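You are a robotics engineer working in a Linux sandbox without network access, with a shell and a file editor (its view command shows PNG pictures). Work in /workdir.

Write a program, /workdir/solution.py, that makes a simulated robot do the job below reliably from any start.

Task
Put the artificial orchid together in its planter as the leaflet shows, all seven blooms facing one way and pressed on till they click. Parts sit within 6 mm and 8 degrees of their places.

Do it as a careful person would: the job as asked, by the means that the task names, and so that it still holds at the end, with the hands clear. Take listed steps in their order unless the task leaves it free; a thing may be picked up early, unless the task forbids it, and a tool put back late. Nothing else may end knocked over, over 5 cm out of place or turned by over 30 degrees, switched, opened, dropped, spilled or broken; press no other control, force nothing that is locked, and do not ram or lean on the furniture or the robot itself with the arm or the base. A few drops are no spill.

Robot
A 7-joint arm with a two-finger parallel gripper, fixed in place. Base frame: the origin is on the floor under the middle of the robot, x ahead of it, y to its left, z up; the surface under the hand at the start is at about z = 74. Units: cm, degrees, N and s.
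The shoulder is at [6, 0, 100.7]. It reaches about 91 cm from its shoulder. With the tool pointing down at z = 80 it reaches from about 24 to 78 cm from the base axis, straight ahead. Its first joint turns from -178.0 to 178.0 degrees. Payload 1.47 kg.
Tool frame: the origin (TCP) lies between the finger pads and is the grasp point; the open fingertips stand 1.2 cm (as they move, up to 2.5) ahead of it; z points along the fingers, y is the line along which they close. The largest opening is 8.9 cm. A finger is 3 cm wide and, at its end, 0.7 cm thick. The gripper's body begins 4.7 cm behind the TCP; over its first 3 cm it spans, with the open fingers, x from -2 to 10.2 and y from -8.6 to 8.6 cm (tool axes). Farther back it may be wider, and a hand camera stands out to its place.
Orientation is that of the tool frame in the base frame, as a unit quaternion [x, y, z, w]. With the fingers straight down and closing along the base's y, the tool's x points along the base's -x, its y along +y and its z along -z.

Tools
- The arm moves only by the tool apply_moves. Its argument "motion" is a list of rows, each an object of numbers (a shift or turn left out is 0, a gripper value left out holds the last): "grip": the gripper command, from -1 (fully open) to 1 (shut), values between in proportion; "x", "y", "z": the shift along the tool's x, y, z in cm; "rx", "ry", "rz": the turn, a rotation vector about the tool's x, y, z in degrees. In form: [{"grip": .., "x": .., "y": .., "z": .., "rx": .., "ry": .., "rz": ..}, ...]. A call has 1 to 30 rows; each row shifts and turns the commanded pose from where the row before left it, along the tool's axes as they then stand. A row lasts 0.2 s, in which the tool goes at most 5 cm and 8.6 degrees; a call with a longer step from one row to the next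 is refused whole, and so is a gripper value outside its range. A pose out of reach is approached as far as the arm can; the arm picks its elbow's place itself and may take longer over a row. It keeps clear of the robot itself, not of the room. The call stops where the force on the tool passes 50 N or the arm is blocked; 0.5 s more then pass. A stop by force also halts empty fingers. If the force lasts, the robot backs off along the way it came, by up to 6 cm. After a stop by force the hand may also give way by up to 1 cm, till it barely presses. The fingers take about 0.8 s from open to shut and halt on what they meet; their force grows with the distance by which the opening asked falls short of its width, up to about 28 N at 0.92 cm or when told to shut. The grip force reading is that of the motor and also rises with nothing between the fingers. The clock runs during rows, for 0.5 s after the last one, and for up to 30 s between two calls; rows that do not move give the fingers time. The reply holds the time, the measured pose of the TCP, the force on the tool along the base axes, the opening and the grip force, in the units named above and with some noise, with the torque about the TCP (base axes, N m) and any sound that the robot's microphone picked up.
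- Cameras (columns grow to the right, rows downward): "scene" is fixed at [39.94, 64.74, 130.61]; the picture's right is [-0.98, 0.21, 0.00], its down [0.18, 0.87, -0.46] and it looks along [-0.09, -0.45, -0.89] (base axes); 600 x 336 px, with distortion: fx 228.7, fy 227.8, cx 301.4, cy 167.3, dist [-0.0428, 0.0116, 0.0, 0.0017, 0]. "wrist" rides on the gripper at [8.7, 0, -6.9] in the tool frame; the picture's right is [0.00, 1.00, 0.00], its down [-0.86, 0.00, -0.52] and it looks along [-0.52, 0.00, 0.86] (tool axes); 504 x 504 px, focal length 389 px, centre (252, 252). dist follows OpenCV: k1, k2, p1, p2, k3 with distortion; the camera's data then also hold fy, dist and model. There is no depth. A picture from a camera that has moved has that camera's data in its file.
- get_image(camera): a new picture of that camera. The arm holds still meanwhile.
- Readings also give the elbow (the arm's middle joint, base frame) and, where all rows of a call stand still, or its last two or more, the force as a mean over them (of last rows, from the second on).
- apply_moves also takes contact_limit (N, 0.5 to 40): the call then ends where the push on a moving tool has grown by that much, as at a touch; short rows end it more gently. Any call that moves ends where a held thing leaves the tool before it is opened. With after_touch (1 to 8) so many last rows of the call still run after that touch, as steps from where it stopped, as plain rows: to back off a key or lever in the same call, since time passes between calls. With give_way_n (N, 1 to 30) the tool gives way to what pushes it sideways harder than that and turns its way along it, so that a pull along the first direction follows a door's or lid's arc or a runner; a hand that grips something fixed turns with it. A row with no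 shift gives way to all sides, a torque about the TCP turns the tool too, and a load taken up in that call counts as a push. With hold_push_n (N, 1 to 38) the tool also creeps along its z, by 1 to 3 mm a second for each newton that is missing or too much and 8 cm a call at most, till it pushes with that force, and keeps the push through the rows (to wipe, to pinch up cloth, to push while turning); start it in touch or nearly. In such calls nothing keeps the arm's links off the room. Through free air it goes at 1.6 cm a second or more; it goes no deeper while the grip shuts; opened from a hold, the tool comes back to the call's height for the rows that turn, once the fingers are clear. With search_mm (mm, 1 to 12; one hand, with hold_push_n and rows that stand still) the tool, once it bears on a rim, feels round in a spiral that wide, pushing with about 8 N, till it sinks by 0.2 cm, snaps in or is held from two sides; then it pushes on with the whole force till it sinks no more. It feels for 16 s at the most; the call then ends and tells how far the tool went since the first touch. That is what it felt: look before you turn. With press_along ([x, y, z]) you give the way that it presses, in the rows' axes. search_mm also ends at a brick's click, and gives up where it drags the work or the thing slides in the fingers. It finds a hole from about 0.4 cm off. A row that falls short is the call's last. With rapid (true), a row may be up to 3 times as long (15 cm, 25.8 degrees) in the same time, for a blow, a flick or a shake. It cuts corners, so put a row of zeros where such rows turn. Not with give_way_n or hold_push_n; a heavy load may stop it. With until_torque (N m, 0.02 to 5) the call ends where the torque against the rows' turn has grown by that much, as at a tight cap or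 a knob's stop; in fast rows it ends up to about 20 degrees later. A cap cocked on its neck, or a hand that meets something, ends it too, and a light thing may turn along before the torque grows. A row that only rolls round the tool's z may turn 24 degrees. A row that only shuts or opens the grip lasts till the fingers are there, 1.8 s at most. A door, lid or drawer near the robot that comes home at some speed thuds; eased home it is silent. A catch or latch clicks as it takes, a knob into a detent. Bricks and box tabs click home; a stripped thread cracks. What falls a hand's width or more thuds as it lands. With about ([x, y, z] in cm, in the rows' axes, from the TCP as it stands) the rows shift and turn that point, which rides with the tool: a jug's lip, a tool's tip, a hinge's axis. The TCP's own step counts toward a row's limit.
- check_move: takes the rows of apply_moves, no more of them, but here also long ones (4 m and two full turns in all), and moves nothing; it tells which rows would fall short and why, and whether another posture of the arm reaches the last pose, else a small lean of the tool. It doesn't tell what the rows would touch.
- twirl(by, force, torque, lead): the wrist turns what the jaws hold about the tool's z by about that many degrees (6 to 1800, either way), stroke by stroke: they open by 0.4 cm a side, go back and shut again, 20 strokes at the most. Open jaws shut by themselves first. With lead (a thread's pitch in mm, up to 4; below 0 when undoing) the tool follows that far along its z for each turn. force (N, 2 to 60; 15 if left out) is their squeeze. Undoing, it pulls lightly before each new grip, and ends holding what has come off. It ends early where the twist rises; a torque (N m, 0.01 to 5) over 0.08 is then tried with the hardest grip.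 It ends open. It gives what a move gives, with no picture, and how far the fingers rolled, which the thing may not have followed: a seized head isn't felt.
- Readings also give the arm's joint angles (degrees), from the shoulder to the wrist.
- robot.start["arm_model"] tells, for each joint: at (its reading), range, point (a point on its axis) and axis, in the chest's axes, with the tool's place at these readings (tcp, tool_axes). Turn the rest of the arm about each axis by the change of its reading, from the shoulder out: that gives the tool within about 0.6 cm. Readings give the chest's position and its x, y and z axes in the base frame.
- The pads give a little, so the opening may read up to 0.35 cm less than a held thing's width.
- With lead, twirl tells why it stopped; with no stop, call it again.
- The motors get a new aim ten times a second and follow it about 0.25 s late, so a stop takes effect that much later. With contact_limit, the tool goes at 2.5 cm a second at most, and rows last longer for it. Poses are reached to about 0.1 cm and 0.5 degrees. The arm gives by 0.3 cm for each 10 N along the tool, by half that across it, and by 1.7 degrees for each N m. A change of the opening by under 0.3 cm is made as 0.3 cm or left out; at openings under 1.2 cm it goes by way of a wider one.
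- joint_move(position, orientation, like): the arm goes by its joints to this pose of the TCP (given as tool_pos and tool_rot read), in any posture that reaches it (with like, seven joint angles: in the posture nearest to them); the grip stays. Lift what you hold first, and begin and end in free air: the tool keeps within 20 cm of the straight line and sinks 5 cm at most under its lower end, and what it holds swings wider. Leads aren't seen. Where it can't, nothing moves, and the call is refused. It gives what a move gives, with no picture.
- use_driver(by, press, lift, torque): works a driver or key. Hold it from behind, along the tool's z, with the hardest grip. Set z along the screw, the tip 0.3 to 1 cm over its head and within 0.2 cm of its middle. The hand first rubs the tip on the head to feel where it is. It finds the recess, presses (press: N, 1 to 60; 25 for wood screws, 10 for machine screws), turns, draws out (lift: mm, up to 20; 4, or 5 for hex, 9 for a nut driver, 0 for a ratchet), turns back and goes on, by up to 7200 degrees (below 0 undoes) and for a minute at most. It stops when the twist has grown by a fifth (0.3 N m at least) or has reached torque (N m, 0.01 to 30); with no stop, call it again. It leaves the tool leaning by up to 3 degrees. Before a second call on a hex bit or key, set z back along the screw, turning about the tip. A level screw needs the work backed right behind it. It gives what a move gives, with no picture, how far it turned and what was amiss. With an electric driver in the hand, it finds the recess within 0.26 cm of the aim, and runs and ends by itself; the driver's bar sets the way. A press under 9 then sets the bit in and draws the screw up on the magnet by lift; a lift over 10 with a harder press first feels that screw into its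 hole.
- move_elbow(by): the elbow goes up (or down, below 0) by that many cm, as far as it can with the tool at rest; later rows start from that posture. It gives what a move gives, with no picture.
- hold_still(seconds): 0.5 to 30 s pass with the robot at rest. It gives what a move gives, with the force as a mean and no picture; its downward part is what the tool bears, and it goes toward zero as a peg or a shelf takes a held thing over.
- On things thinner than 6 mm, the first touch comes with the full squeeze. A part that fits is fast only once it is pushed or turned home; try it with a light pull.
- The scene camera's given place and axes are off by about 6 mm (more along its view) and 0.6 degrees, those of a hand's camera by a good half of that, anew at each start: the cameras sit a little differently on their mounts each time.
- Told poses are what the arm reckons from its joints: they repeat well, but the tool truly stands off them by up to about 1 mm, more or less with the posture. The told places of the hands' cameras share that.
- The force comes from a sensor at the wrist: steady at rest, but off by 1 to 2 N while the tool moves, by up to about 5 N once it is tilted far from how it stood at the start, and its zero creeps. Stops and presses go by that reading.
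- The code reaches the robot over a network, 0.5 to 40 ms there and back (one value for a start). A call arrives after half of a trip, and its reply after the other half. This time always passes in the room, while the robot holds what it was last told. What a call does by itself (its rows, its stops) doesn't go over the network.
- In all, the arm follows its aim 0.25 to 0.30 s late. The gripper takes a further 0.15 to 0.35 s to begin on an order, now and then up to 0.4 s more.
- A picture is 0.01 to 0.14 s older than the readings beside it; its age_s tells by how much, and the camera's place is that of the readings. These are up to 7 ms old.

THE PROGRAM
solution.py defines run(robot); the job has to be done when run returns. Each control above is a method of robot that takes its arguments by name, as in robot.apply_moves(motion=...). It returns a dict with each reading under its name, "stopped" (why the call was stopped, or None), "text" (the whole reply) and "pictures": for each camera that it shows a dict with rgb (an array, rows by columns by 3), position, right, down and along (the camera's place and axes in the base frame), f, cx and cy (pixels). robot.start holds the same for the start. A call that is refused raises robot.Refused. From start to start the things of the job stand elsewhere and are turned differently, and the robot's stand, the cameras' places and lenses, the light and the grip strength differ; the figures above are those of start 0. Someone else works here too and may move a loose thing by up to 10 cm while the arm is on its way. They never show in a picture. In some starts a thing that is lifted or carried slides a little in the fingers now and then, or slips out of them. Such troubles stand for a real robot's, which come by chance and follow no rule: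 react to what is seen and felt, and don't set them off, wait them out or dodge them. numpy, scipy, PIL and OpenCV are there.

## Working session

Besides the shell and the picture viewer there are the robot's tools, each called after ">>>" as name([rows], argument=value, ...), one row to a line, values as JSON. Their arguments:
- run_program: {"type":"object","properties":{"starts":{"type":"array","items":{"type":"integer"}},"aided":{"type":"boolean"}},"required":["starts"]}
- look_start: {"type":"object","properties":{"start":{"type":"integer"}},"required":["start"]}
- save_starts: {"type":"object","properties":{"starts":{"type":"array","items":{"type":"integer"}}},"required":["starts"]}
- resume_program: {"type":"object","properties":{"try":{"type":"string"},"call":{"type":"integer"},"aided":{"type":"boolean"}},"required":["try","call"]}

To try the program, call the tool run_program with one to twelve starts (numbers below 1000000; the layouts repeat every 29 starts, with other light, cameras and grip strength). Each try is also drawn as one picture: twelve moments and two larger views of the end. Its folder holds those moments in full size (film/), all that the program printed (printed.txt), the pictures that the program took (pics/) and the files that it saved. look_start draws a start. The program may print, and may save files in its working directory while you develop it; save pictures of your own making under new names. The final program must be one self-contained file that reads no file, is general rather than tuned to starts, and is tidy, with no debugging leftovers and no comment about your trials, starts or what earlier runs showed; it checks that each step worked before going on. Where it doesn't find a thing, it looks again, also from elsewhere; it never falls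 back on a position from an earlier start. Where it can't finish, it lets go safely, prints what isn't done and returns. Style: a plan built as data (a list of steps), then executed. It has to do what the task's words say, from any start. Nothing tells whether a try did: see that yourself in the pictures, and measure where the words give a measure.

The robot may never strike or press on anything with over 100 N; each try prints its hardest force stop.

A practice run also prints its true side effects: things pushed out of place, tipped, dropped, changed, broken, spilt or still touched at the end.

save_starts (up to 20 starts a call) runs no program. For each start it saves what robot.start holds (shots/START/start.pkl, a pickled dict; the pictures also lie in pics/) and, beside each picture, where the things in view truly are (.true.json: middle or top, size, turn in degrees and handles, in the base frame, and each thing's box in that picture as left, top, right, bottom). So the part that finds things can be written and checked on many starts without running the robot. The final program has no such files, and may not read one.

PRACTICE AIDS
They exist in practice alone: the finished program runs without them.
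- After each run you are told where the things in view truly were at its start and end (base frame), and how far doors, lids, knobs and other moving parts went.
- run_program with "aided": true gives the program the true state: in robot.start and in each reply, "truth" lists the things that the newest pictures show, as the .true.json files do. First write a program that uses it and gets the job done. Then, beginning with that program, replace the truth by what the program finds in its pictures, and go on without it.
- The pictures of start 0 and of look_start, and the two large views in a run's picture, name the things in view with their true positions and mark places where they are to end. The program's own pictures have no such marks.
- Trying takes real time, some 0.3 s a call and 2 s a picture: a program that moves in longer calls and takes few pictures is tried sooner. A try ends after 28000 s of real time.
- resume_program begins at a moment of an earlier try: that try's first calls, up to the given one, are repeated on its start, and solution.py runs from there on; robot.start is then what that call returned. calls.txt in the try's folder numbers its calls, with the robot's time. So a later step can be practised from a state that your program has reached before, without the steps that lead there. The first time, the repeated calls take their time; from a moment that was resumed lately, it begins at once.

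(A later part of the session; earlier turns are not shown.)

View /workdir/tmp/a.png

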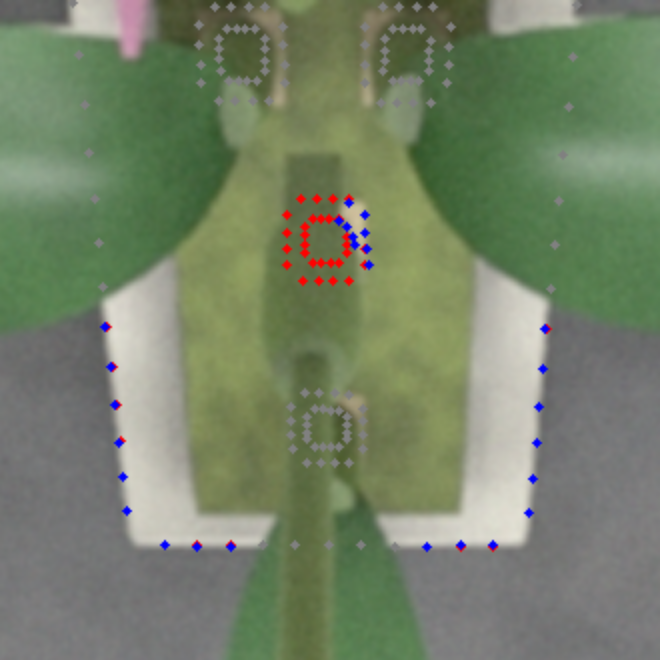

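```bash
cd /workdir && wc -l prog/*.py && cat prog/a_*.py prog/b_*.py prog/c_*.py
```

```text
  132 prog/a_geometry.py
  140 prog/b_arm.py
  275 prog/c_shapes.py
  143 prog/d1_planning.py
  195 prog/d2_grasps.py
  476 prog/e_vision.py
   65 prog/f_control.py
  281 prog/g_bench.py
  366 prog/h_job.py
 2073 total
"""Puts the artificial orchid together in its planter. Lengths are in cm, angles in degrees, forces in N."""
import contextlib
import copy
import functools
import heapq
import itertools
import math

import cv2
import numpy as np
from scipy import ndimage
from scipy.interpolate import CubicSpline
from scipy.spatial import ConvexHull, Delaunay, cKDTree
from scipy.spatial.transform import Rotation

X, Y, Z = np.eye(3)
TABLE = 74.0


class Trouble(Exception):
    """A step did not work out."""


# ---------------------------------------------------------------- geometry
def sin(degrees):
    return np.sin(np.radians(degrees))


def cos(degrees):
    return np.cos(np.radians(degrees))


def length(v):
    return np.linalg.norm(v, axis=-1)


def unit(v):
    v = np.asarray(v, float)
    return v / (length(v)[..., None] + 1e-12)


def dots(a, b):
    return np.einsum('...i,...i->...', a, b)


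def angle(a, b):
    return np.degrees(np.arccos(np.clip(dots(unit(a), unit(b)), -1, 1)))


def pose(R, p):
    T = np.eye(4)
    T[:3, :3], T[:3, 3] = R, p
    return T


def shift(*p):
    return pose(np.eye(3), p[0] if len(p) == 1 else p)


def turn(axis, degrees):
    return pose(Rotation.from_rotvec(unit(axis) * degrees, degrees=True).as_matrix(), 0)


def upright(x, y, z, yaw):
    return shift(x, y, z) @ turn(Z, yaw)


def frame(z, y, p):
    """The pose at p whose z axis is z and whose y axis is nearest to y."""
    z = unit(z)
    y = unit(y - np.dot(y, z) * z)
    return pose(np.column_stack([np.cross(y, z), y, z]), p)


def inverse(T):
    return pose(T[:3, :3].T, -T[:3, :3].T @ T[:3, 3])


def rigid(T):
    """The pose, cleared of rounding errors."""
    return pose(Rotation.from_matrix(T[:3, :3]).as_matrix(), T[:3, 3])


def nudge(v):
    """The pose given by a shift and a rotation vector."""
    return pose(Rotation.from_rotvec(v[3:6], degrees=True).as_matrix(), v[:3])


def offset(A, B):
    """Shift and rotation vector from pose A to pose B, in A's axes."""
    D = inverse(A) @ B
    return np.r_[D[:3, 3], Rotation.from_matrix(D[:3, :3]).as_rotvec(degrees=True)]


def apart(A, B):
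    """Distance and angle between two poses."""
    v = offset(A, B)
    return length(v[:3]), length(v[3:])


def between(A, B, count):
    """Poses in equal steps from A, which is left out, to B."""
    v = offset(A, B)
    return [A @ nudge(v * (i + 1) / count) for i in range(count)]


def apply(T, points):
    """Points carried by one pose or by each of an array of poses."""
    return points @ np.swapaxes(T[..., :3, :3], -1, -2) + (T[:3, 3] if T.ndim == 2 else T[..., None, :3, 3])


def yaw_of(T):
    return math.degrees(math.atan2(T[1, 0], T[0, 0]))


def grid(*axes):
    return np.array(list(itertools.product(*axes)), float)


def thin_out(points, cell):
    return points[np.unique(np.floor(points / cell), axis=0, return_index=True)[1]]


def spread_out(points, count):
    """So many of the points, as far from each other as can be."""
    chosen, gap = [], length(points - points.mean(0))
    for _ in range(min(count, len(points))):
        chosen.append(points[gap.argmax()])
        gap = np.minimum(gap if len(chosen) > 1 else np.inf, length(points - chosen[-1]))
    return np.array(chosen)


# ---------------------------------------------------------------- the arm and the hand
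SHOULDER = np.array([6.0, 0.0, 100.7])
LINKS = [(0, 0, 0), (0, -90, 0), (0, 90, 29.3), (5.25, 90, 0), (7.75, 90, 34.25), (0, 90, 0), (7.6, -90, 24.7)]
LIMITS = np.array([[-175, 175], [-116, 118], [-175, 175], [-3, 181], [-175, 175], [-95, 178], [-175, 175.0]])
ARM_BALLS = np.array([  # link, centre in its frame, radius
    (1, 0, 0, 7, 5.5), (1, 0, -8, 8, 4.5), (1, 0, -15, 7, 5), (1, 0, -15, 0, 5), (2, 0, 0, -8, 5), (2, 3, 0, -2, 5.8),
    (3, 0, 0, 0, 5.8), (3, 0, 0, 7, 5), (3, 7, -6, 7, 4.5), (3, 7.75, -12, 3, 5), (4, 0, 0, -17, 4.4),
    (4, 0, 0, -11, 4.4), (4, 0, 5, -6, 4.2), (4, 0, 5, 0, 4.5), (4, 0, 0, -5, 4.2), (5, 0, 0, 0, 4.5),
    (6, 0, 0, -26.5, 4.4), (6, 0, 0, -22, 4.4), (6, 0, 0, -18, 4.2)])
BASE_BALLS = np.array([(6, 0, z, 6) for z in (78, 85, 92, 100)], float)
OPEN = 8.8


def link_frames(q):
    """Frames (n, 7, 4, 4) of the seven links for joint angles (n, 7); the last is the tool's."""
    q = np.radians(np.atleast_2d(q))
    q[:, 3] = np.pi - q[:, 3]
    T = np.tile(shift(SHOULDER), (len(q), 1, 1))
    frames = []
    for i, (a, alpha, d) in enumerate(LINKS):
        ca, sa, c, s = cos(alpha), sin(alpha), np.cos(q[:, i]), np.sin(q[:, i])
        A = np.zeros_like(T)
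        A[:, 0, 0], A[:, 0, 1], A[:, 0, 3] = c, -s, a
        A[:, 1, 0], A[:, 1, 1], A[:, 1, 2], A[:, 1, 3] = s * ca, c * ca, -sa, -sa * d
        A[:, 2, 0], A[:, 2, 1], A[:, 2, 2], A[:, 2, 3] = s * sa, c * sa, ca, ca * d
        A[:, 3, 3] = 1
        T = T @ A
        frames.append(T)
    return np.stack(frames, 1)


def tool_at(q):
    return link_frames(q)[0, 6]


def jacobian(frames):
    """How the tool shifts (m) and turns (rad) with each joint (rad)."""
    axes = frames[:, :, :3, 2] * np.array([1, 1, 1, -1, 1, 1, 1])[:, None]
    arms = (frames[:, 6:, :3, 3] - frames[:, :, :3, 3]) / 100
    return np.concatenate([np.cross(axes, arms), axes], 2).transpose(0, 2, 1)


def follow(q, way, step=2.0):
    """Postures (steps, n, 7) that the arm passes from each of q as the tool shifts along the vector way."""
    count = max(1, math.ceil(length(way) / step))
    passed = [np.atleast_2d(q)]
    start = link_frames(q)[:, 6]
    for i in range(1, count + 1):
        q = passed[-1]
        for _ in range(2):
            frames = link_frames(q)
            J, T = jacobian(frames), frames[:, 6]
            twist = np.cross(T[:, :3, :3], start[:, :3, :3], axis=1).sum(2) / 2
            miss = np.c_[(start[:, :3, 3] + way * i / count - T[:, :3, 3]) / 100, twist]
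            Jt = J.transpose(0, 2, 1)
            q = q + np.degrees(Jt @ np.linalg.solve(J @ Jt + 1e-5 * np.eye(6), miss[..., None]))[..., 0]
        passed.append(q)
    return np.array(passed)


def postures(T, step=6.0):
    """All joint angles within the limits that put the tool at T, with the last joint on a grid."""
    q7 = np.radians(np.arange(-171, 171.1, step))
    x6 = np.outer(np.cos(q7), T[:3, 0]) - np.outer(np.sin(q7), T[:3, 1])
    z6 = np.cross(x6, T[:3, 2])
    reach = T[:3, 3] - 24.7 * T[:3, 2] - 7.6 * x6 - SHOULDER
    upper, fore = math.hypot(29.3, 5.25), math.hypot(34.25, 7.75)
    cos_elbow = (upper ** 2 + fore ** 2 - length(reach) ** 2) / (2 * upper * fore)
    q4 = np.arccos(np.clip(cos_elbow, -1, 1)) - math.atan2(5.25, 29.3) - math.atan2(7.75, 34.25)
    # In the arm's plane (out, up) the wrist lies towards w, and the forearm's axis points along f.
    f = np.stack([np.sin(q4), -np.cos(q4)], 1)
    w = unit(np.array([5.25, 29.3]) + 34.25 * f + 7.75 * np.stack([np.cos(q4), np.sin(q4)], 1))
    f_along, f_across = dots(f, w), f[:, 0] * w[:, 1] - f[:, 1] * w[:, 0]
    u = unit(reach)
    side = z6 - dots(z6, u)[:, None] * u
    # The plane swivels about u till the forearm's axis is square to the sixth joint's.
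    cos_swivel = -f_along * dots(z6, u) / (f_across * length(side) + 1e-12)
    ok = (np.abs(cos_elbow) < 1) & (np.abs(cos_swivel) <= 1)
    q7, x6, z6, q4, w, u, side, cos_swivel, f_along, f_across = (
        a[ok] for a in (q7, x6, z6, q4, w, u, unit(side), cos_swivel, f_along, f_across))
    found = []
    for sign in (1, -1):
        v = cos_swivel[:, None] * side + sign * np.sqrt(1 - cos_swivel ** 2)[:, None] * np.cross(u, side)
        x3, z3 = w[:, :1] * u + w[:, 1:] * v, w[:, 1:] * u - w[:, :1] * v
        z5 = f_along[:, None] * u + f_across[:, None] * v
        x4 = np.cos(q4)[:, None] * x3 + np.sin(q4)[:, None] * z3
        x5 = np.cross(z5, z6)
        q5 = np.arctan2(dots(np.cross(x4, x5), z5), dots(x4, x5))
        q6 = np.arctan2(dots(np.cross(x5, x6), z6), dots(x5, x6))
        for flip in (1, -1):
            q1 = np.arctan2(flip * z3[:, 1], flip * z3[:, 0])
            q2 = flip * np.arccos(np.clip(z3[:, 2], -1, 1))
            x2 = np.stack([np.cos(q1) * np.cos(q2), np.sin(q1) * np.cos(q2), -np.sin(q2)], 1)
            q3 = np.arctan2(dots(np.cross(x2, x3), z3), dots(x2, x3))
            found.append(np.degrees(np.stack([q1, q2, q3, np.pi - q4, q5, q6, q7], 1)))
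    q = np.concatenate(found)
    return q[limit_room(q) > 0]


def stretch(tools):
    """The least distance from shoulder to wrist for each of the tool poses."""
    way = tools[:, :3, 3] - 24.7 * tools[:, :3, 2] - SHOULDER
    return np.hypot(dots(way, tools[:, :3, 2]), length(np.cross(way, tools[:, :3, 2])) - 7.6)


def limit_room(q):
    return np.minimum(q - LIMITS[:, 0], LIMITS[:, 1] - q).min(-1)


def awkwardness(q):
    """A cost for postures that are twisted, have a low elbow, or are near a joint's limit or a singularity."""
    frames = link_frames(q)
    ease = np.linalg.svd(jacobian(frames) * np.array([1, 1, 1, .3, .3, .3])[:, None], compute_uv=False)[:, -1]
    twist = np.maximum(0, np.abs(np.atleast_2d(q)[:, [2, 4]]) - (50, 80)).sum(1)
    return (4 * np.maximum(0, 124 - frames[:, 3, 2, 3]) + 4 * np.maximum(0, 20 - limit_room(q))
            + 3000 * np.maximum(0, 0.05 - ease) + twist)


def fingertip(width):
    """How far the fingertips stand ahead of the TCP."""
    return math.sqrt(5.5 ** 2 - (width / 2 - 0.9) ** 2) - 2.99


@functools.lru_cache(None)
def hand_balls(width, fine=False):
    """Balls (x, y, z, radius) that fill the hand, in the tool frame."""
    if fine:
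        finger = [grid(np.linspace(-1.15, 1.15, 6), [0.35], np.linspace(-3.65, -0.35, 8), [0.35]),
                  grid(np.linspace(-1.35, 1.35, 7), [0.15, 0.55], [-0.15], [0.15]),
                  grid([-0.45, 0.45], [1.0], np.linspace(-3.7, -1.45, 4), [0.52])]
    else:
        finger = [grid([-0.8, 0.8], [0.5], [-0.7, -2.0, -3.2], [1.05])]
    finger += [grid([-0.65, 0.65], [0.95], [-4.6], [0.98]), [(0, 2.0, -5.8, 1.2), (0, 2.7, -7.4, 1.4), (0, 0.6, -6.2, 1)]]
    finger = np.concatenate(finger) + (0, width / 2, fingertip(width), 0)
    body = [grid([0], [-3, 0, 3], [-7], [2.6]), grid([0], [-1.8, 1.8], [-10.5], [3.7]),
            [(0, 0, -14, 4.4), (-4, 0, -9.6, 2.3), (-4, 0, -11, 2.3)],
            [(9.2, 0, -8.2, 2.3), (7, 0, -9.9, 1.4), (5, 0, -11.4, 1.4)]]
    return np.concatenate([finger, finger * (1, -1, 1, 1)] + body)


# ---------------------------------------------------------------- the things
class Block:
    """A thing made of boxes, each a pose and half sizes, with marks: edges where it shows light against dark."""

    def __init__(self, *boxes, marks=()):
        self.boxes = [(T, np.array(half, float)) for T, half in boxes]
        self.marks = np.concatenate(marks) if marks else None
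        self.pieces = [apply(T, grid([-1, 1], [-1, 1], [-1, 1]) * half) for T, half in self.boxes]
        self.middle, self.hull = self.pieces[0].mean(0), np.concatenate(self.pieces)

    def distance(self, points):
        least = np.full(len(points), np.inf)
        for T, half in self.boxes:
            out = np.abs((points - T[:3, 3]) @ T[:3, :3]) - half
            least = np.minimum(least, length(np.maximum(out, 0)) + np.minimum(out.max(1), 0))
        return least

    def crosses(self, eye, points):
        """Which of the lines from the eye to the points pass through the thing."""
        crossed = np.zeros(len(points), bool)
        for T, half in self.boxes:
            origin, way = (eye - T[:3, 3]) @ T[:3, :3], (points - eye) @ T[:3, :3] + 1e-9
            a, b = (-half - origin) / way, (half - origin) / way
            enter, leave = np.minimum(a, b).max(1), np.maximum(a, b).min(1)
            crossed |= (enter < leave) & (leave > 0) & (enter < 1 - 0.1 / length(way))
        return crossed

    def skin(self):
        return skin_of(self.pieces, 0.5)


class Part:
    """A thing made of convex pieces, each an array of corners, listed by colour."""

    def __init__(self, **coloured):
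        self.coloured = coloured
        self.pieces = sum(coloured.values(), [])
        self.skin = skin_of(self.pieces, 0.2)
        self.tree = cKDTree(self.skin)
        self.low, self.high = self.skin.min(0), self.skin.max(0)
        self.middle = self.skin.mean(0)
        self.hull = self.skin[ConvexHull(self.skin).vertices]
        self.spots = {colour: spread_out(skin_of(pieces, 0.4), 48 // len(coloured)) for colour, pieces in coloured.items()}

    def gaps(self):
        """The distance to the skin on a grid round the part."""
        axes = [np.arange(a - 6, b + 6.3, 0.3) for a, b in zip(self.low, self.high)]
        return self.tree.query(np.stack(np.meshgrid(*axes, indexing='ij'), -1), eps=0.2)[0]

    def distance(self, points):
        least = length(np.maximum(0, np.maximum(self.low - points, points - self.high)))
        near = least < 6
        least[near] = ndimage.map_coordinates(self.gaps, (points[near] - self.low + 6).T / 0.3, order=1)
        near = least < 0.6
        least[near] = self.tree.query(points[near])[0]
        return least


def skin_of(pieces, cell):
    """Points spread over the surfaces of convex pieces."""
    points = []
    for piece in pieces:
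        for corners in piece[ConvexHull(piece, qhull_options='QJ').simplices]:
            n = math.ceil(length(corners - np.roll(corners, 1, 0)).max() / cell * 1.3)
            a, b = np.triu_indices(n + 1)
            points.append(np.c_[a, b - a, n - b] / n @ corners)
    return thin_out(np.concatenate(points), cell)


def resting_up(shape, about):
    """The direction in a part's frame, near the given one, that points up when it lies on the table."""
    faces = ConvexHull(shape.hull - shape.middle).equations
    return -faces[np.argmax(faces[:, 3] - np.maximum(0, angle(-faces[:, :3], about) - 35)), :3]


def slab(half_x, half_y, height):
    """A box that hangs below its frame."""
    return shift(0, 0, -height / 2), (half_x, half_y, height / 2)


def border(half_x, half_y, T=np.eye(4), count=12, light_inside=True):
    """Marks round a rectangle: for each a point, a second along the edge and a third on the dark side."""
    out = 1 if light_inside else -1
    marks = []
    for side in (1, -1):
        for across, along, a, b in ((X, Y, half_x, half_y), (Y, X, half_y, half_x)):
            spots = np.linspace(-1, 1, max(4, round(count * b / max(a, b))) + 2)[1:-1]
            marks += [side * a * across + spot * b * along + 0.05 * np.array([0 * X, along, out * side * across])
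                      for spot in spots]
    return apply(T, np.array(marks))


def lathe(profile, at=(0, 0, 0), sides=16):
    """A round piece from its radii and heights."""
    around = np.arange(sides) * 360 / sides
    return np.concatenate([np.c_[r * cos(around), r * sin(around), np.full(sides, z)] for r, z in profile]) + at


def rod(a, b, radius):
    size = length(b - a)
    ends = [(0.7 * radius, -0.7 * radius), (radius, 0), (radius, size), (0.7 * radius, size + 0.7 * radius)]
    return apply(frame(b - a, Y, a), lathe(ends, sides=10))


PEG = 2.27
COLLAR = 0.67


def plug():
    """The square peg and the round collar of a leaf or spike. The frame's origin is the collar's foot."""
    return [grid([-0.4, 0.4], [-0.4, 0.4], [0, -PEG]), lathe([(COLLAR, 0), (COLLAR, 2.02), (0.5, 2.7)])]


def leaf(rib, widths, fold):
    """A leaf arching towards +x, from the control points of its midrib and its half widths."""
    def curve(u):
        k = np.arange(5)
        return np.array([1, 4, 6, 4, 1]) * u[:, None] ** k * (1 - u[:, None]) ** (4 - k) @ np.insert(rib, 1, 0, 1)
    u = np.linspace(0, 1, 15)
    normal = np.cross(unit(curve(u + 1e-4) - curve(u - 1e-4)), Y)
    half = CubicSpline([0, .1, .25, .45, .65, .8, .92, 1], widths)(u)
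    section = [(0, 0, 0.09), (0.5, 0.12, 0.1), (1, fold, 0.115)]
    part = Part(green=plug() + [
        np.array([curve(u)[j] + side * half[j] * out * Y + (half[j] * rise + face * thick) * normal[j]
                  for j in (i, i + 1) for out, rise, thick in section for face in (1, -1)])
        for i in range(len(u) - 1) for side in (1, -1)])
    part.rib, part.normals, part.halves, part.fold = curve(u), normal, half, fold
    return part


PIN_FOOT, PIN_TOP = 0.89, 1.78


def spike(stems, pins):
    """A flower spike arching towards +x. The first stem ends in the bud; pins stand on the given nodes."""
    stems = [np.insert(np.array(stem, float), 1, 0, 1) for stem in stems]
    nodes = np.insert(np.array(pins, float), 1, 0, 1)
    pieces = plug() + [rod(a, b, 0.28) for stem in stems for a, b in zip(stem, stem[1:])]
    pieces.append(lathe([(0.66 * cos(a), 0.68 * sin(a)) for a in range(-75, 76, 30)], stems[0][-1], 10))
    for node in nodes:
        pieces += [lathe([(0.3, 0.1), (0.4, 0.45), (0.445, PIN_FOOT)], node, 12),
                   lathe([(0.19, PIN_FOOT), (0.19, PIN_TOP - 0.15), (0.1, PIN_TOP)], node, 10)]
    part = Part(green=pieces)
    part.stem, part.seats = stems[0], nodes + PIN_FOOT * Z
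    return part


CAP = 0.7


def bloom():
    """A bloom facing +x. The frame's origin is the foot of its cap."""
    u = np.array([0, .15, .3, .45, .6, .75, .85, .93, 1])
    petals = []
    for lean, size, width, peak, blunt, depth, slope in [
            (0, 2.417, 0.838, 1.442, 0.755, 0.786, 0.109), (79.5, 2.426, 1.248, 1.351, 0.661, 0.841, 0.12),
            (143.2, 2.477, 0.725, 1.57, 0.742, 0.823, 0.094), (180, 1.3, 0.44, 1.2, 0.6, 0.95, 0.42)]:
        half = width * np.sin(np.pi * (0.985 * u + 0.005) ** peak) ** blunt
        flat = np.array([(depth + slope * r + face, side * h, r)
                         for r, h in zip(u * size, half) for side in (1, -1) for face in (0.025, -0.025)])
        petals += [apply(shift(1.2 * Z) @ turn(X, a), flat) for a in {lean % 360, -lean % 360}]
    return Part(green=[lathe([(CAP, 0), (CAP, 1.75), (0.65, 1.86), (0.44, 2.0)], sides=24)], pink=petals)


SOCKETS = {'long leaf': [upright(6.6, 0, 0, 0), upright(-6.6, 0, 0, 180)],
           'short leaf': [upright(0, 1.4, 0, 90), upright(0, -1.4, 0, -90)],
           'spike': [upright(3, 0, 0, 0), upright(-3, 0, 0, 180)]}
LEAF_HOLES = [upright(x, -1.95, 0, 90) for x in (-11.1, -3.7, 3.7, 11.1)]
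POSTS = [upright(x, y, 1.87, -90) for x, y in [(-6.8, -3), (0, -3), (6.8, -3), (-10.2, 3.8), (-3.4, 3.8), (3.4, 3.8),
                                               (10.2, 3.8)]]
RACKS = {'leaf rack': [(kind, T) for T in LEAF_HOLES for kind in ('long leaf', 'short leaf')],
         'spike rack': [('short spike', upright(10, -2.8, 0, 180)), ('tall spike', upright(-4, 2.8, 0, 0))],
         'bloom rack': [('bloom', T) for T in POSTS]}
HEIGHTS = {'planter': 7, 'moss': 4, 'leaf rack': 3, 'spike rack': 3, 'bloom rack': 1.2, 'leaflet': 0}
MOSS_HEIGHT = 1.43
RIM = border(10, 4.4, shift(0, 0, -MOSS_HEIGHT), 24)
BOARD = turn(Y, 30) @ shift(0, 0, 15) @ turn(Y, 90)

SHAPES = {
    'long leaf': leaf([(0.231, 2.4), (1.048, 4.186), (4.674, 6.966), (10.505, 5.053), (12.467, 3.566)],
                      [0.704, 1.161, 1.83, 2.414, 2.367, 1.796, 1.01, 0.194], 0.347),
    'short leaf': leaf([(0.17, 2.4), (0.559, 4.18), (3.363, 7.141), (7.201, 5.014), (8.455, 3.617)],
                       [0.611, 0.962, 1.546, 2.036, 1.986, 1.49, 0.83, 0.204], 0.325),
    'short spike': spike([[(0, 2.5), (0, 9.65), (1, 11.63), (3, 12.64), (8.3, 12.65), (13.5, 10.94), (15.78, 9.5)]],
                         [(3, 12.64), (8.3, 12.65), (13.5, 10.94)]),
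    'tall spike': spike([[(0, 2.5), (0, 16.65), (0.4, 18.87), (1.4, 20.27), (6.7, 20.47), (11.9, 18.16), (14.17, 16.41)],
                         [(0, 15.5), (-2.04, 17.46), (-4, 18.16)]],
                        [(-4, 18.16), (1.4, 20.27), (6.7, 20.47), (11.9, 18.16)]),
    'bloom': bloom(),
    'moss': Block(slab(8.5, 2.8, 4), marks=[border(half, half, T, 4, half > 0.5) for half in (0.712, 0.386)
                                            for T in sum(SOCKETS.values(), [])]),
    'planter': Block(slab(10, 4.4, 7), marks=[border(10, 4.4, count=24), border(8.58, 2.88, np.eye(4), 24, False)]),
    'leaf rack': Block(slab(13.5, 4.5, 3), marks=[border(13.5, 4.5, count=24)]
                       + [border(0.445, 0.445, T, 4, False) for T in LEAF_HOLES]),
    'spike rack': Block(slab(12, 4.5, 3), marks=[border(12, 4.5, count=24)]),
    'bloom rack': Block(slab(13, 5.4, 1.2), marks=[border(13, 5.4, count=24)]),
    'leaflet': Block((BOARD @ shift(0, 0, 0.3), (15.2, 21.1, 0.3)), (shift(12, 0, 4), (7.5, 21.1, 4)),
                     marks=[border(15, 21, BOARD, 30)]),
    'room': Block((shift(0, 0, TABLE - 50), (200, 200, 50)), (shift(-10.2, 17.1, 120), (3, 3, 50)),
                  (shift(-10.2, 17.1, 150), (12, 12, 9))),
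}


def finger_boxes(width):
    """The fingers as the hand's camera sees them."""
    tip, half = fingertip(width), width / 2
    return Block(*[box for side in (1, -1) for box in (
        (shift(0, side * (half + 0.45), tip - 1.9), (1.62, 0.5, 2.02)),
        (shift(0, side * (half + 1.0), tip - 2.6), (1.2, 0.7, 1.7)),
        (shift(0, side * (half + 2.1), tip - 6), (1.8, 2.2, 2.4)))])


class Thing:
    def __init__(self, kind, T, shape=None):
        self.kind, self.shape, self.T = kind, shape or SHAPES[kind], T
        self.seat, self.score, self.examined, self.failures = None, 0, False, 0

    @property
    def sort(self):
        return self.kind.split()[-1]

    @property
    def base(self):
        return self.seat and self.seat.base

    @property
    def place(self):
        return self.T[:3, 3]

    @property
    def marks(self):
        """A block's marks. The moss in the planter also has those of the planter's rim."""
        return np.r_[self.shape.marks, RIM] if self.kind == 'moss' and self.seat else self.shape.marks

    def at(self, T):
        """A copy at another pose."""
        moved = copy.copy(self)
        moved.T = T
        return moved

    def distance(self, points):
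        return self.shape.distance(self.local(points))

    def local(self, points):
        return (points - self.T[:3, 3]) @ self.T[:3, :3]

    @property
    def middle(self):
        return apply(self.T, self.shape.middle)

    @property
    def nominal(self):
        """The pose that it would have if it stood quite true on its seat or on the table."""
        if isinstance(self.shape, Part):
            return self.seat.T if self.seat else self.T
        z = self.base.nominal[2, 3] + self.seat.local[2, 3] if self.seat else TABLE + HEIGHTS[self.kind]
        return upright(*self.place[:2], z, yaw_of(self.T))

    @property
    def sits_true(self):
        distance, twist = apart(self.T, self.nominal)
        return distance < 0.6 and twist < 9


class Seat:
    """A place for a part on another thing."""

    def __init__(self, base, local):
        self.base, self.local = base, local

    @property
    def T(self):
        return self.base.T @ self.local
```

```bash
cd /workdir && cat prog/d1_*.py prog/d2_*.py
```

```text
# ---------------------------------------------------------------- keeping clear
FAR = 6.0


def ball_room(things, centres, radii):
    """The least gap, up to FAR, between the things and each set of balls; centres is (sets, balls, 3)."""
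    least = np.full(len(centres), FAR)
    middles = centres.mean(1)
    sizes = (length(centres - middles[:, None]) + radii).max(1, initial=0)
    for thing in things:
        near = thing.distance(middles) - sizes < least
        gaps = thing.distance(centres[near].reshape(-1, 3)).reshape(-1, len(radii)) - radii
        least[near] = np.minimum(least[near], gaps.min(1))
    return least


def hand_room(things, tools, width):
    """The least gap between the things and the hand at each of the tool poses."""
    balls = np.r_[hand_balls(round(width, 1), True), ARM_BALLS[-3:, 1:]]
    finger = balls[:, 3] < 0.6
    return np.minimum(*(ball_room(things, apply(tools, group[:, :3]), group[:, 3])
                        for group in (balls[finger], balls[~finger])))


def arm_centres(frames):
    links = frames[:, ARM_BALLS[:, 0].astype(int)]
    return np.einsum('nkij,kj->nki', links[..., :3, :3], ARM_BALLS[:, 1:4]) + links[..., :3, 3]


class Space:
    """The free space for the arm with the hand at one opening, perhaps holding a part."""

    def __init__(self, things, width, load=None):
        self.things, self.hand = list(things), hand_balls(round(width, 1))
        if load is not None:
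            self.hand = np.r_[self.hand, np.insert(thin_out(load, 1.0), 3, 0.5, 1)]

    def arm_room(self, q):
        """The least gap between the arm's links and the things, or the robot itself."""
        frames = link_frames(q)
        arm, radii = arm_centres(frames), ARM_BALLS[:, 4]
        hand = apply(frames[:, 6], self.hand[:, :3])
        base = np.broadcast_to(BASE_BALLS[:, :3], (len(arm), len(BASE_BALLS), 3))
        inner, inner_radii = np.concatenate([base, arm[:, :12]], 1), np.r_[BASE_BALLS[:, 3], radii[:12]]
        to_hand = length(hand[:, :, None] - inner[:, None]) - self.hand[:, 3:] - inner_radii
        to_wrist = length(arm[:, 11:, None] - inner[:, None, :9]) - radii[11:, None] - inner_radii[:9]
        own = np.minimum(to_hand.min((1, 2)), to_wrist.min((1, 2)))
        return np.minimum(ball_room(self.things, arm[:, :-3], radii[:-3]), np.where(own < 1, own - 1, 99))

    def tool_room(self, tools):
        balls = np.r_[self.hand, ARM_BALLS[-3:, 1:]]
        return ball_room(self.things, apply(np.asarray(tools), balls[:, :3]), balls[:, 3])

    def room(self, q):
        return np.minimum(self.arm_room(q), self.tool_room(link_frames(q)[:, 6]))

    def stances(self, T, near, ways=(), keep=6, step=6.0, travel_weight=1.0):
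        """The best clear postures for tool pose T, with costs; the tool can go on by each shift in ways."""
        q = postures(T, step)
        if len(q):
            q = q[limit_room(q) > 4]
        if not len(q):
            return q, np.zeros(0)
        cost = awkwardness(q) + travel_weight * travel(q, near)
        order = np.argsort(cost)[:40]
        q, cost = q[order], cost[order]
        ok = self.arm_room(q) > 1.5
        end = q
        for way in ways:
            passed = follow(end, way)
            end = passed[-1]
            ok &= (limit_room(passed).min(0) > 4) & (self.arm_room(end) > 1.0)
            ok &= np.abs(np.diff(passed, axis=0)).max((0, 2)) < 12
            cost = cost + awkwardness(end)
        order = np.flatnonzero(ok)[np.argsort(cost[ok])][:keep]
        return q[order], cost[order]

    def route(self, start, goal, gap):
        """Postures that lead from start to goal in straight joint moves, or None.

        They keep the gap to all things, except near the ends, from where the room has to grow.
        """
        ends = np.array([start, goal])
        end_tools, end_room = link_frames(ends)[:, 6], self.room(ends)
        steepest, corners = angle(end_tools[:, :3, 2], -Z).max() + 35, np.array([3 * X, -3 * X, 3 * Y, -3 * Y])

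        def clear(a, b):
            q = a + np.linspace(0, 1, 2 + int(np.abs(b - a).sum() / 4))[:, None] * (b - a)
            tools = link_frames(q)[:, 6]
            away = length(apply(tools, corners)[:, None] - apply(end_tools, corners)).max(-1)
            need = np.minimum(gap, (np.minimum(0.2 * gap * end_room, end_room - 0.1) + 0.04 * gap * away).min(1))
            return angle(tools[:, :3, 2], -Z).max() < steepest and all(
                (self.room(q[part]) >= need[part]).all() for part in (np.s_[::5], np.s_[:]))

        if clear(start, goal):
            return [goal]
        stops = np.array([stop for q, T in zip(ends, end_tools)
                          for way in (Z, unit(Z - T[:3, 2]), -T[:3, 2], unit(Z + unit((SHOULDER - T[:3, 3]) * (1, 1, 0))))
                          for stop in follow(q, 32 * way, 4)[[1, 2, 4, 6, 8], 0]])
        random, nodes, verdicts = np.random.default_rng(0), ends, {}
        for spread in (0, 15, 25, 50, 80):
            mix, (a, b) = random.random((100, 1)), stops[random.integers(len(stops), size=(2, 100))]
            extra = a * mix + b * (1 - mix) + random.normal(0, spread, a.shape) if spread else stops
            extra = extra[(limit_room(extra) > 4) & (angle(link_frames(extra)[:, 6, :3, 2], -Z) < steepest)]
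            extra = extra[self.room(extra) > 0.8 * gap]
            nodes = np.r_[nodes, extra[np.argsort(awkwardness(extra))][:24 if spread else 40]]
            path = lazy_search(nodes, clear, verdicts)
            if path:
                return path
        return None


def travel(a, b):
    """A cost for going from one posture to another."""
    change = np.abs(np.asarray(a) - b)
    return 0.7 * change.max(-1) + 0.1 * change.sum(-1)


def lazy_search(nodes, clear, verdicts, patience=200):
    """The cheapest chain from node 0 to node 1; links are tested only when they are about to be used."""
    cost = travel(nodes[:, None], nodes[None]) + 25
    queue, done, tests = [(0, 0, [0])], set(), 0
    while queue and tests < patience:
        _, spent, chain = heapq.heappop(queue)
        here = chain[-1]
        if here in done:
            continue
        if len(chain) > 1:
            link = tuple(sorted(chain[-2:]))
            if link not in verdicts:
                verdicts[link] = clear(*nodes[list(link)])
                tests += 1
            if not verdicts[link]:
                continue
        if here == 1:
            return list(nodes[chain[1:]])
        done.add(here)
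        for i in set(range(len(nodes))) - done:
            total = spent + cost[here, i]
            heapq.heappush(queue, (total + (cost[i, 1] if i != 1 else 0), total, chain + [i]))
    return None


# ---------------------------------------------------------------- grasps
class Grasps:
    """Tool poses in a part's frame, with the part's width there, the opening to come with, and a cost for each.

    A hand that comes askew by so many degrees rocks the part into line as it shuts.
    """

    def __init__(self, name, shape, width, play, options, askew=0):
        self.name, self.width, self.opening = name, width, width + play
        pads = shift(0, 0, fingertip(width) - 0.9)
        self.skew = pads @ turn(X, askew) @ inverse(pads)
        poses, costs = (np.array(a) for a in zip(*options))
        poses, costs = np.concatenate([poses, poses @ turn(Z, 180)]), np.tile(costs, 2) + 3 * abs(askew)
        own = [Thing('own', np.eye(4), shape)]
        room = np.min([hand_room(own, backed(poses @ self.skew, back), self.opening) for back in (0, 1, 2.5)], 0)
        ok = (room > 0.18) & (hand_room(own, poses, width + 0.3) > 0.03)
        self.poses, self.costs = poses[ok], (costs + tightness(room, 0.4))[ok]


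def tightness(room, ample=0.9):
    return 60 * np.maximum(0, ample - room)


def pinch(point, approach, closing, width, across, depth):
    """The tool pose that has the point between the pads, so far off their middle and so far behind their tips."""
    return frame(approach, closing, point) @ shift(-across, 0, depth - fingertip(width))


def pad_contact(G, points, width):
    """Which of the points lie between the pads."""
    x, _, z = apply(inverse(G), points).T
    return (np.abs(x) < 1.3) & (z < fingertip(width) - 0.25) & (z > fingertip(width) - 3.2)


def round_grasps(low, high, width, azimuths, elevations, enough):
    """Grasps across a stretch of the z axis; they cost more the less of it lies between the pads."""
    axis, options = np.outer(np.arange(low + 0.05, high, 0.1), Z), []
    for azimuth, elevation in grid(azimuths, elevations):
        turned = turn(Z, azimuth) @ turn(Y, -elevation)
        for across, depth in grid(np.arange(-1.5, 1.6, 0.5), (0.1, 0.5, 1.1)):
            G = pinch(axis.mean(0), -turned[:3, 0], turned[:3, 1], width, across, depth)
            contact = 0.1 * pad_contact(G, axis, width).sum()
            if contact > enough / 2 and pad_contact(G @ shift(0, 0, -0.15), axis, width).sum() > 3:
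                options.append((G, 40 * max(0, 1 - contact / enough)))
    return options


def leaf_grasps(shape):
    widest = shape.halves.argmax()
    edges = shape.rib[widest] + shape.fold * shape.halves[widest] * shape.normals[widest]
    width = 2 * shape.halves[widest]
    by_edges = [(pinch(edges, turn(Y, lean)[:3, :3] @ -Z, Y, width, across, depth),
                 0.15 * abs(lean) + 10 * abs(across) + 10 * abs(depth - 1.1))
                for lean, across, depth in grid(range(-180, 180, 15), (-0.5, 0, 0.5), (0.6, 1.1))]
    by_faces = []
    for i, side, lean in itertools.product(range(3, 13), (1, -1), range(-75, 76, 15)):
        out = unit(side * Y + shape.fold * shape.normals[i])
        normal = np.cross(out, np.cross(shape.normals[i], out))
        middle = shape.rib[i] + 0.5 * shape.halves[i] * out - 0.15 * normal
        by_faces.append((pinch(middle, turn(normal, lean)[:3, :3] @ -out, normal, 0.9, 0, 0.4 * shape.halves[i]),
                         70 + 0.6 * abs(lean) + 2 * max(0, abs(lean) - 45) + 30 * max(0, i - 10)))
    by_collar = round_grasps(0, 2, 2 * COLLAR, range(0, 360, 15), range(-60, 76, 15), 1.6)
    by_peg = round_grasps(-PEG, -0.2, 0.8, range(0, 360, 90), range(-90, 31, 15), 1.6)
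    return [Grasps('edges', shape, width, 1.6, by_edges), Grasps('faces', shape, 0.9, 1.3, by_faces),
            Grasps('collar', shape, 2 * COLLAR, 1.0, [(G, cost + 70) for G, cost in by_collar]),
            Grasps('peg', shape, 0.8, 1.2, [(G, cost + 90) for G, cost in by_peg]),
            *(Grasps('faces', shape, 0.9, 2.4, by_faces, askew) for askew in (20, -20, 36, -36))]


def spike_grasps(shape):
    top = shape.stem[1, 2]
    line = np.concatenate([np.linspace(a, b, round(10 * length(b - a))) for a, b in zip(shape.stem, shape.stem[1:])])
    by_bend = []
    for lean, across, drop in grid(range(-90, 31, 15), np.arange(-1.2, 1.3, 0.4), np.arange(-2, 3, 0.5)):
        G = pinch((top - drop) * Z, turn(Y, lean)[:3, :3] @ -Z, Y, 0.56, across, 0.5)
        held = line[pad_contact(G, line, 0.56)]
        if len(held) > 15:
            by_bend.append((G, 0.2 * abs(lean) + max(0, 35 - len(held)) + 3 * abs(drop - 0.5)))
    by_stem = [(G, cost + 60) for z in (4.5, 7.5) for G, cost in
               round_grasps(z - 1.5, z + 1.5, 0.56, range(0, 360, 30), range(-45, 61, 15), 2.6)]
    return [Grasps('bend', shape, 0.56, 1.6, by_bend), Grasps('stem', shape, 0.56, 1.2, by_stem)]


def bloom_grasps(shape):
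    by_cap = []
    for lean, across, depth in grid(range(-90, 16, 15), np.arange(-1, 1.1, 0.2), (0.3, 0.6, 0.9)):
        G = pinch(1.1 * Z, turn(Y, lean)[:3, :3] @ -Z, Y, 2 * CAP, across, depth)
        contact = 0.1 * pad_contact(G, np.outer(np.arange(0.05, 1.75, 0.1), Z), 2 * CAP).sum()
        if contact > 0.7:
            by_cap.append((G, 0.6 * abs(lean) + 25 * max(0, 1.1 - contact) + 10 * abs(across)))
    return [Grasps('cap', shape, 2 * CAP, 1.3, by_cap)]


def moss_grasps(shape):
    options = [(pinch((x, 0, 0), turn(Y, lean)[:3, :3] @ -Z, Y, 5.6, 0, 1.2), 12 * abs(x) + abs(lean))
               for x, lean in grid(range(-4, 5), (0, -15, 15))]
    return [Grasps('sides', shape, 5.6, play, options) for play in (1.8, 0.9)]


@functools.lru_cache(None)
def grasps_of(kind):
    makers = {'leaf': leaf_grasps, 'spike': spike_grasps, 'bloom': bloom_grasps, 'moss': moss_grasps}
    return makers[kind.split()[-1]](SHAPES[kind])


STANDOFF = {'moss': 5.0, 'leaf': 4.5, 'spike': 4.5, 'bloom': 3.0}


def raised(T, height):
    return shift(0, 0, height) @ T


def backed(T, distance):
    return T @ shift(0, 0, -distance)


def clearance_costs(things, tools, opening, standoff):
    """Costs for having the hand at each of the tool poses, and for leaving them upwards or backwards."""
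    lean = angle(tools[:, :3, 2], -Z)
    room = np.where((lean < 97) & (stretch(tools) < 64.6), FAR, 0)
    for move, share in [(backed, 0)] + list(itertools.product((backed, raised), (0.3, 0.6, 1))):
        ok = room > 0.15
        room[ok] = np.minimum(room[ok], hand_room(things, move(tools[ok], share * standoff), opening))
    return np.where(room > 0.15, tightness(room) + 0.2 * lean + 0.6 * np.maximum(0, lean - 60), np.inf)


def blindness(shape, poses, width):
    """Costs for grasps from which the camera has a poor view of an upright part and its foot."""
    cameras, foot = poses @ MOUNT, shape.hull[:, 2].min() * Z
    eyes = cameras[:, :3, 3]
    lines = eyes[:, None] - (eyes - 4 * unit(eyes))[:, None] * np.linspace(0, 1, 30)[:, None]
    behind_part = shape.distance(lines.reshape(-1, 3)).reshape(len(eyes), 30).min(1) < 0.25
    in_hand = apply(np.linalg.inv(poses), np.r_[[foot], spread_out(shape.skin, 24)])
    seen = apply(inverse(MOUNT), in_hand)
    shown = (np.abs(seen[..., :2]).max(-1) < 0.6 * seen[..., 2]) & (seen[..., 2] > 6)
    shown &= ~finger_boxes(width).crosses(MOUNT[:3, 3], in_hand.reshape(-1, 3)).reshape(shown.shape)
    return (30 * behind_part + 150 * ~shown[:, 0] + 400 * np.maximum(0, 0.55 - shown.mean(1))
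            + 3 * np.maximum(0, angle(foot - eyes, -Z) - 50) + 2 * np.maximum(0, angle(seen[:, 0], Z) - 22))


def pick_ways(tool, standoff):
    """Where the tool waits before a pick, and its shifts from there."""
    return backed(tool, standoff), [standoff * tool[:3, 2], standoff * Z]


def place_ways(tool, standoff):
    return raised(tool, standoff), [-standoff * Z, -standoff * tool[:3, 2]]


class Transfer:
    """A way to take a part and set it on a seat."""

    def __init__(self, part, family, grasp, seat, cost):
        self.part, self.family, self.grasp, self.seat, self.cost = part, family, grasp, seat, cost


def cheapest(transfers):
    return min(filter(None, transfers), key=lambda transfer: transfer.cost, default=None)


def plan_transfer(part, seats, others, near, held=None):
    """The best way to take the part to one of the seats, or None. held is the transfer under way, if any."""
    standoff, space, known, best = STANDOFF[part.sort], Space(others, 4), {}, None

    def reach_cost(tool, ways):
        key = (ways, tuple((tool[:3, :3] * 10).round().flat), tuple((tool[:3, 3] / 1.5).round()))
        if key not in known:
            start, shifts = ways(tool, standoff)
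            known[key] = 0.5 * min(space.stances(start, near, shifts, travel_weight=0.1)[1], default=np.inf)
        return known[key]

    for family in [held.family] if held else grasps_of(part.kind):
        poses, costs = held.grasp[None] if held else family.poses, np.zeros(1)
        if not held:
            if best and best.cost < family.costs.min() + 60:
                continue
            costs = family.costs + clearance_costs(others, part.T @ poses @ family.skew, family.opening, standoff)
            poses, costs = poses[np.isfinite(costs)], costs[np.isfinite(costs)]
        if not len(poses) or not seats:
            continue
        if seats[0].base.kind != 'room':
            costs = costs + blindness(part.shape, poses, family.width)
        options, budget = [], len(known) + 250
        for seat in seats:
            total = costs + clearance_costs(others, seat.T @ poses, family.opening, standoff)
            options += [Transfer(part, family, poses[i], seat, total[i]) for i in np.flatnonzero(np.isfinite(total))]
        for option in sorted(options, key=lambda option: option.cost):
            if (best and option.cost > best.cost - 10) or len(known) > budget:
                break
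            option.cost += 0 if held else reach_cost(part.T @ option.grasp @ family.skew, pick_ways)
            if np.isfinite(option.cost):
                option.cost += reach_cost(option.seat.T @ option.grasp, place_ways)
            if option.cost < (best.cost if best else np.inf):
                best, budget = option, min(budget, len(known) + 40)
    return best
```

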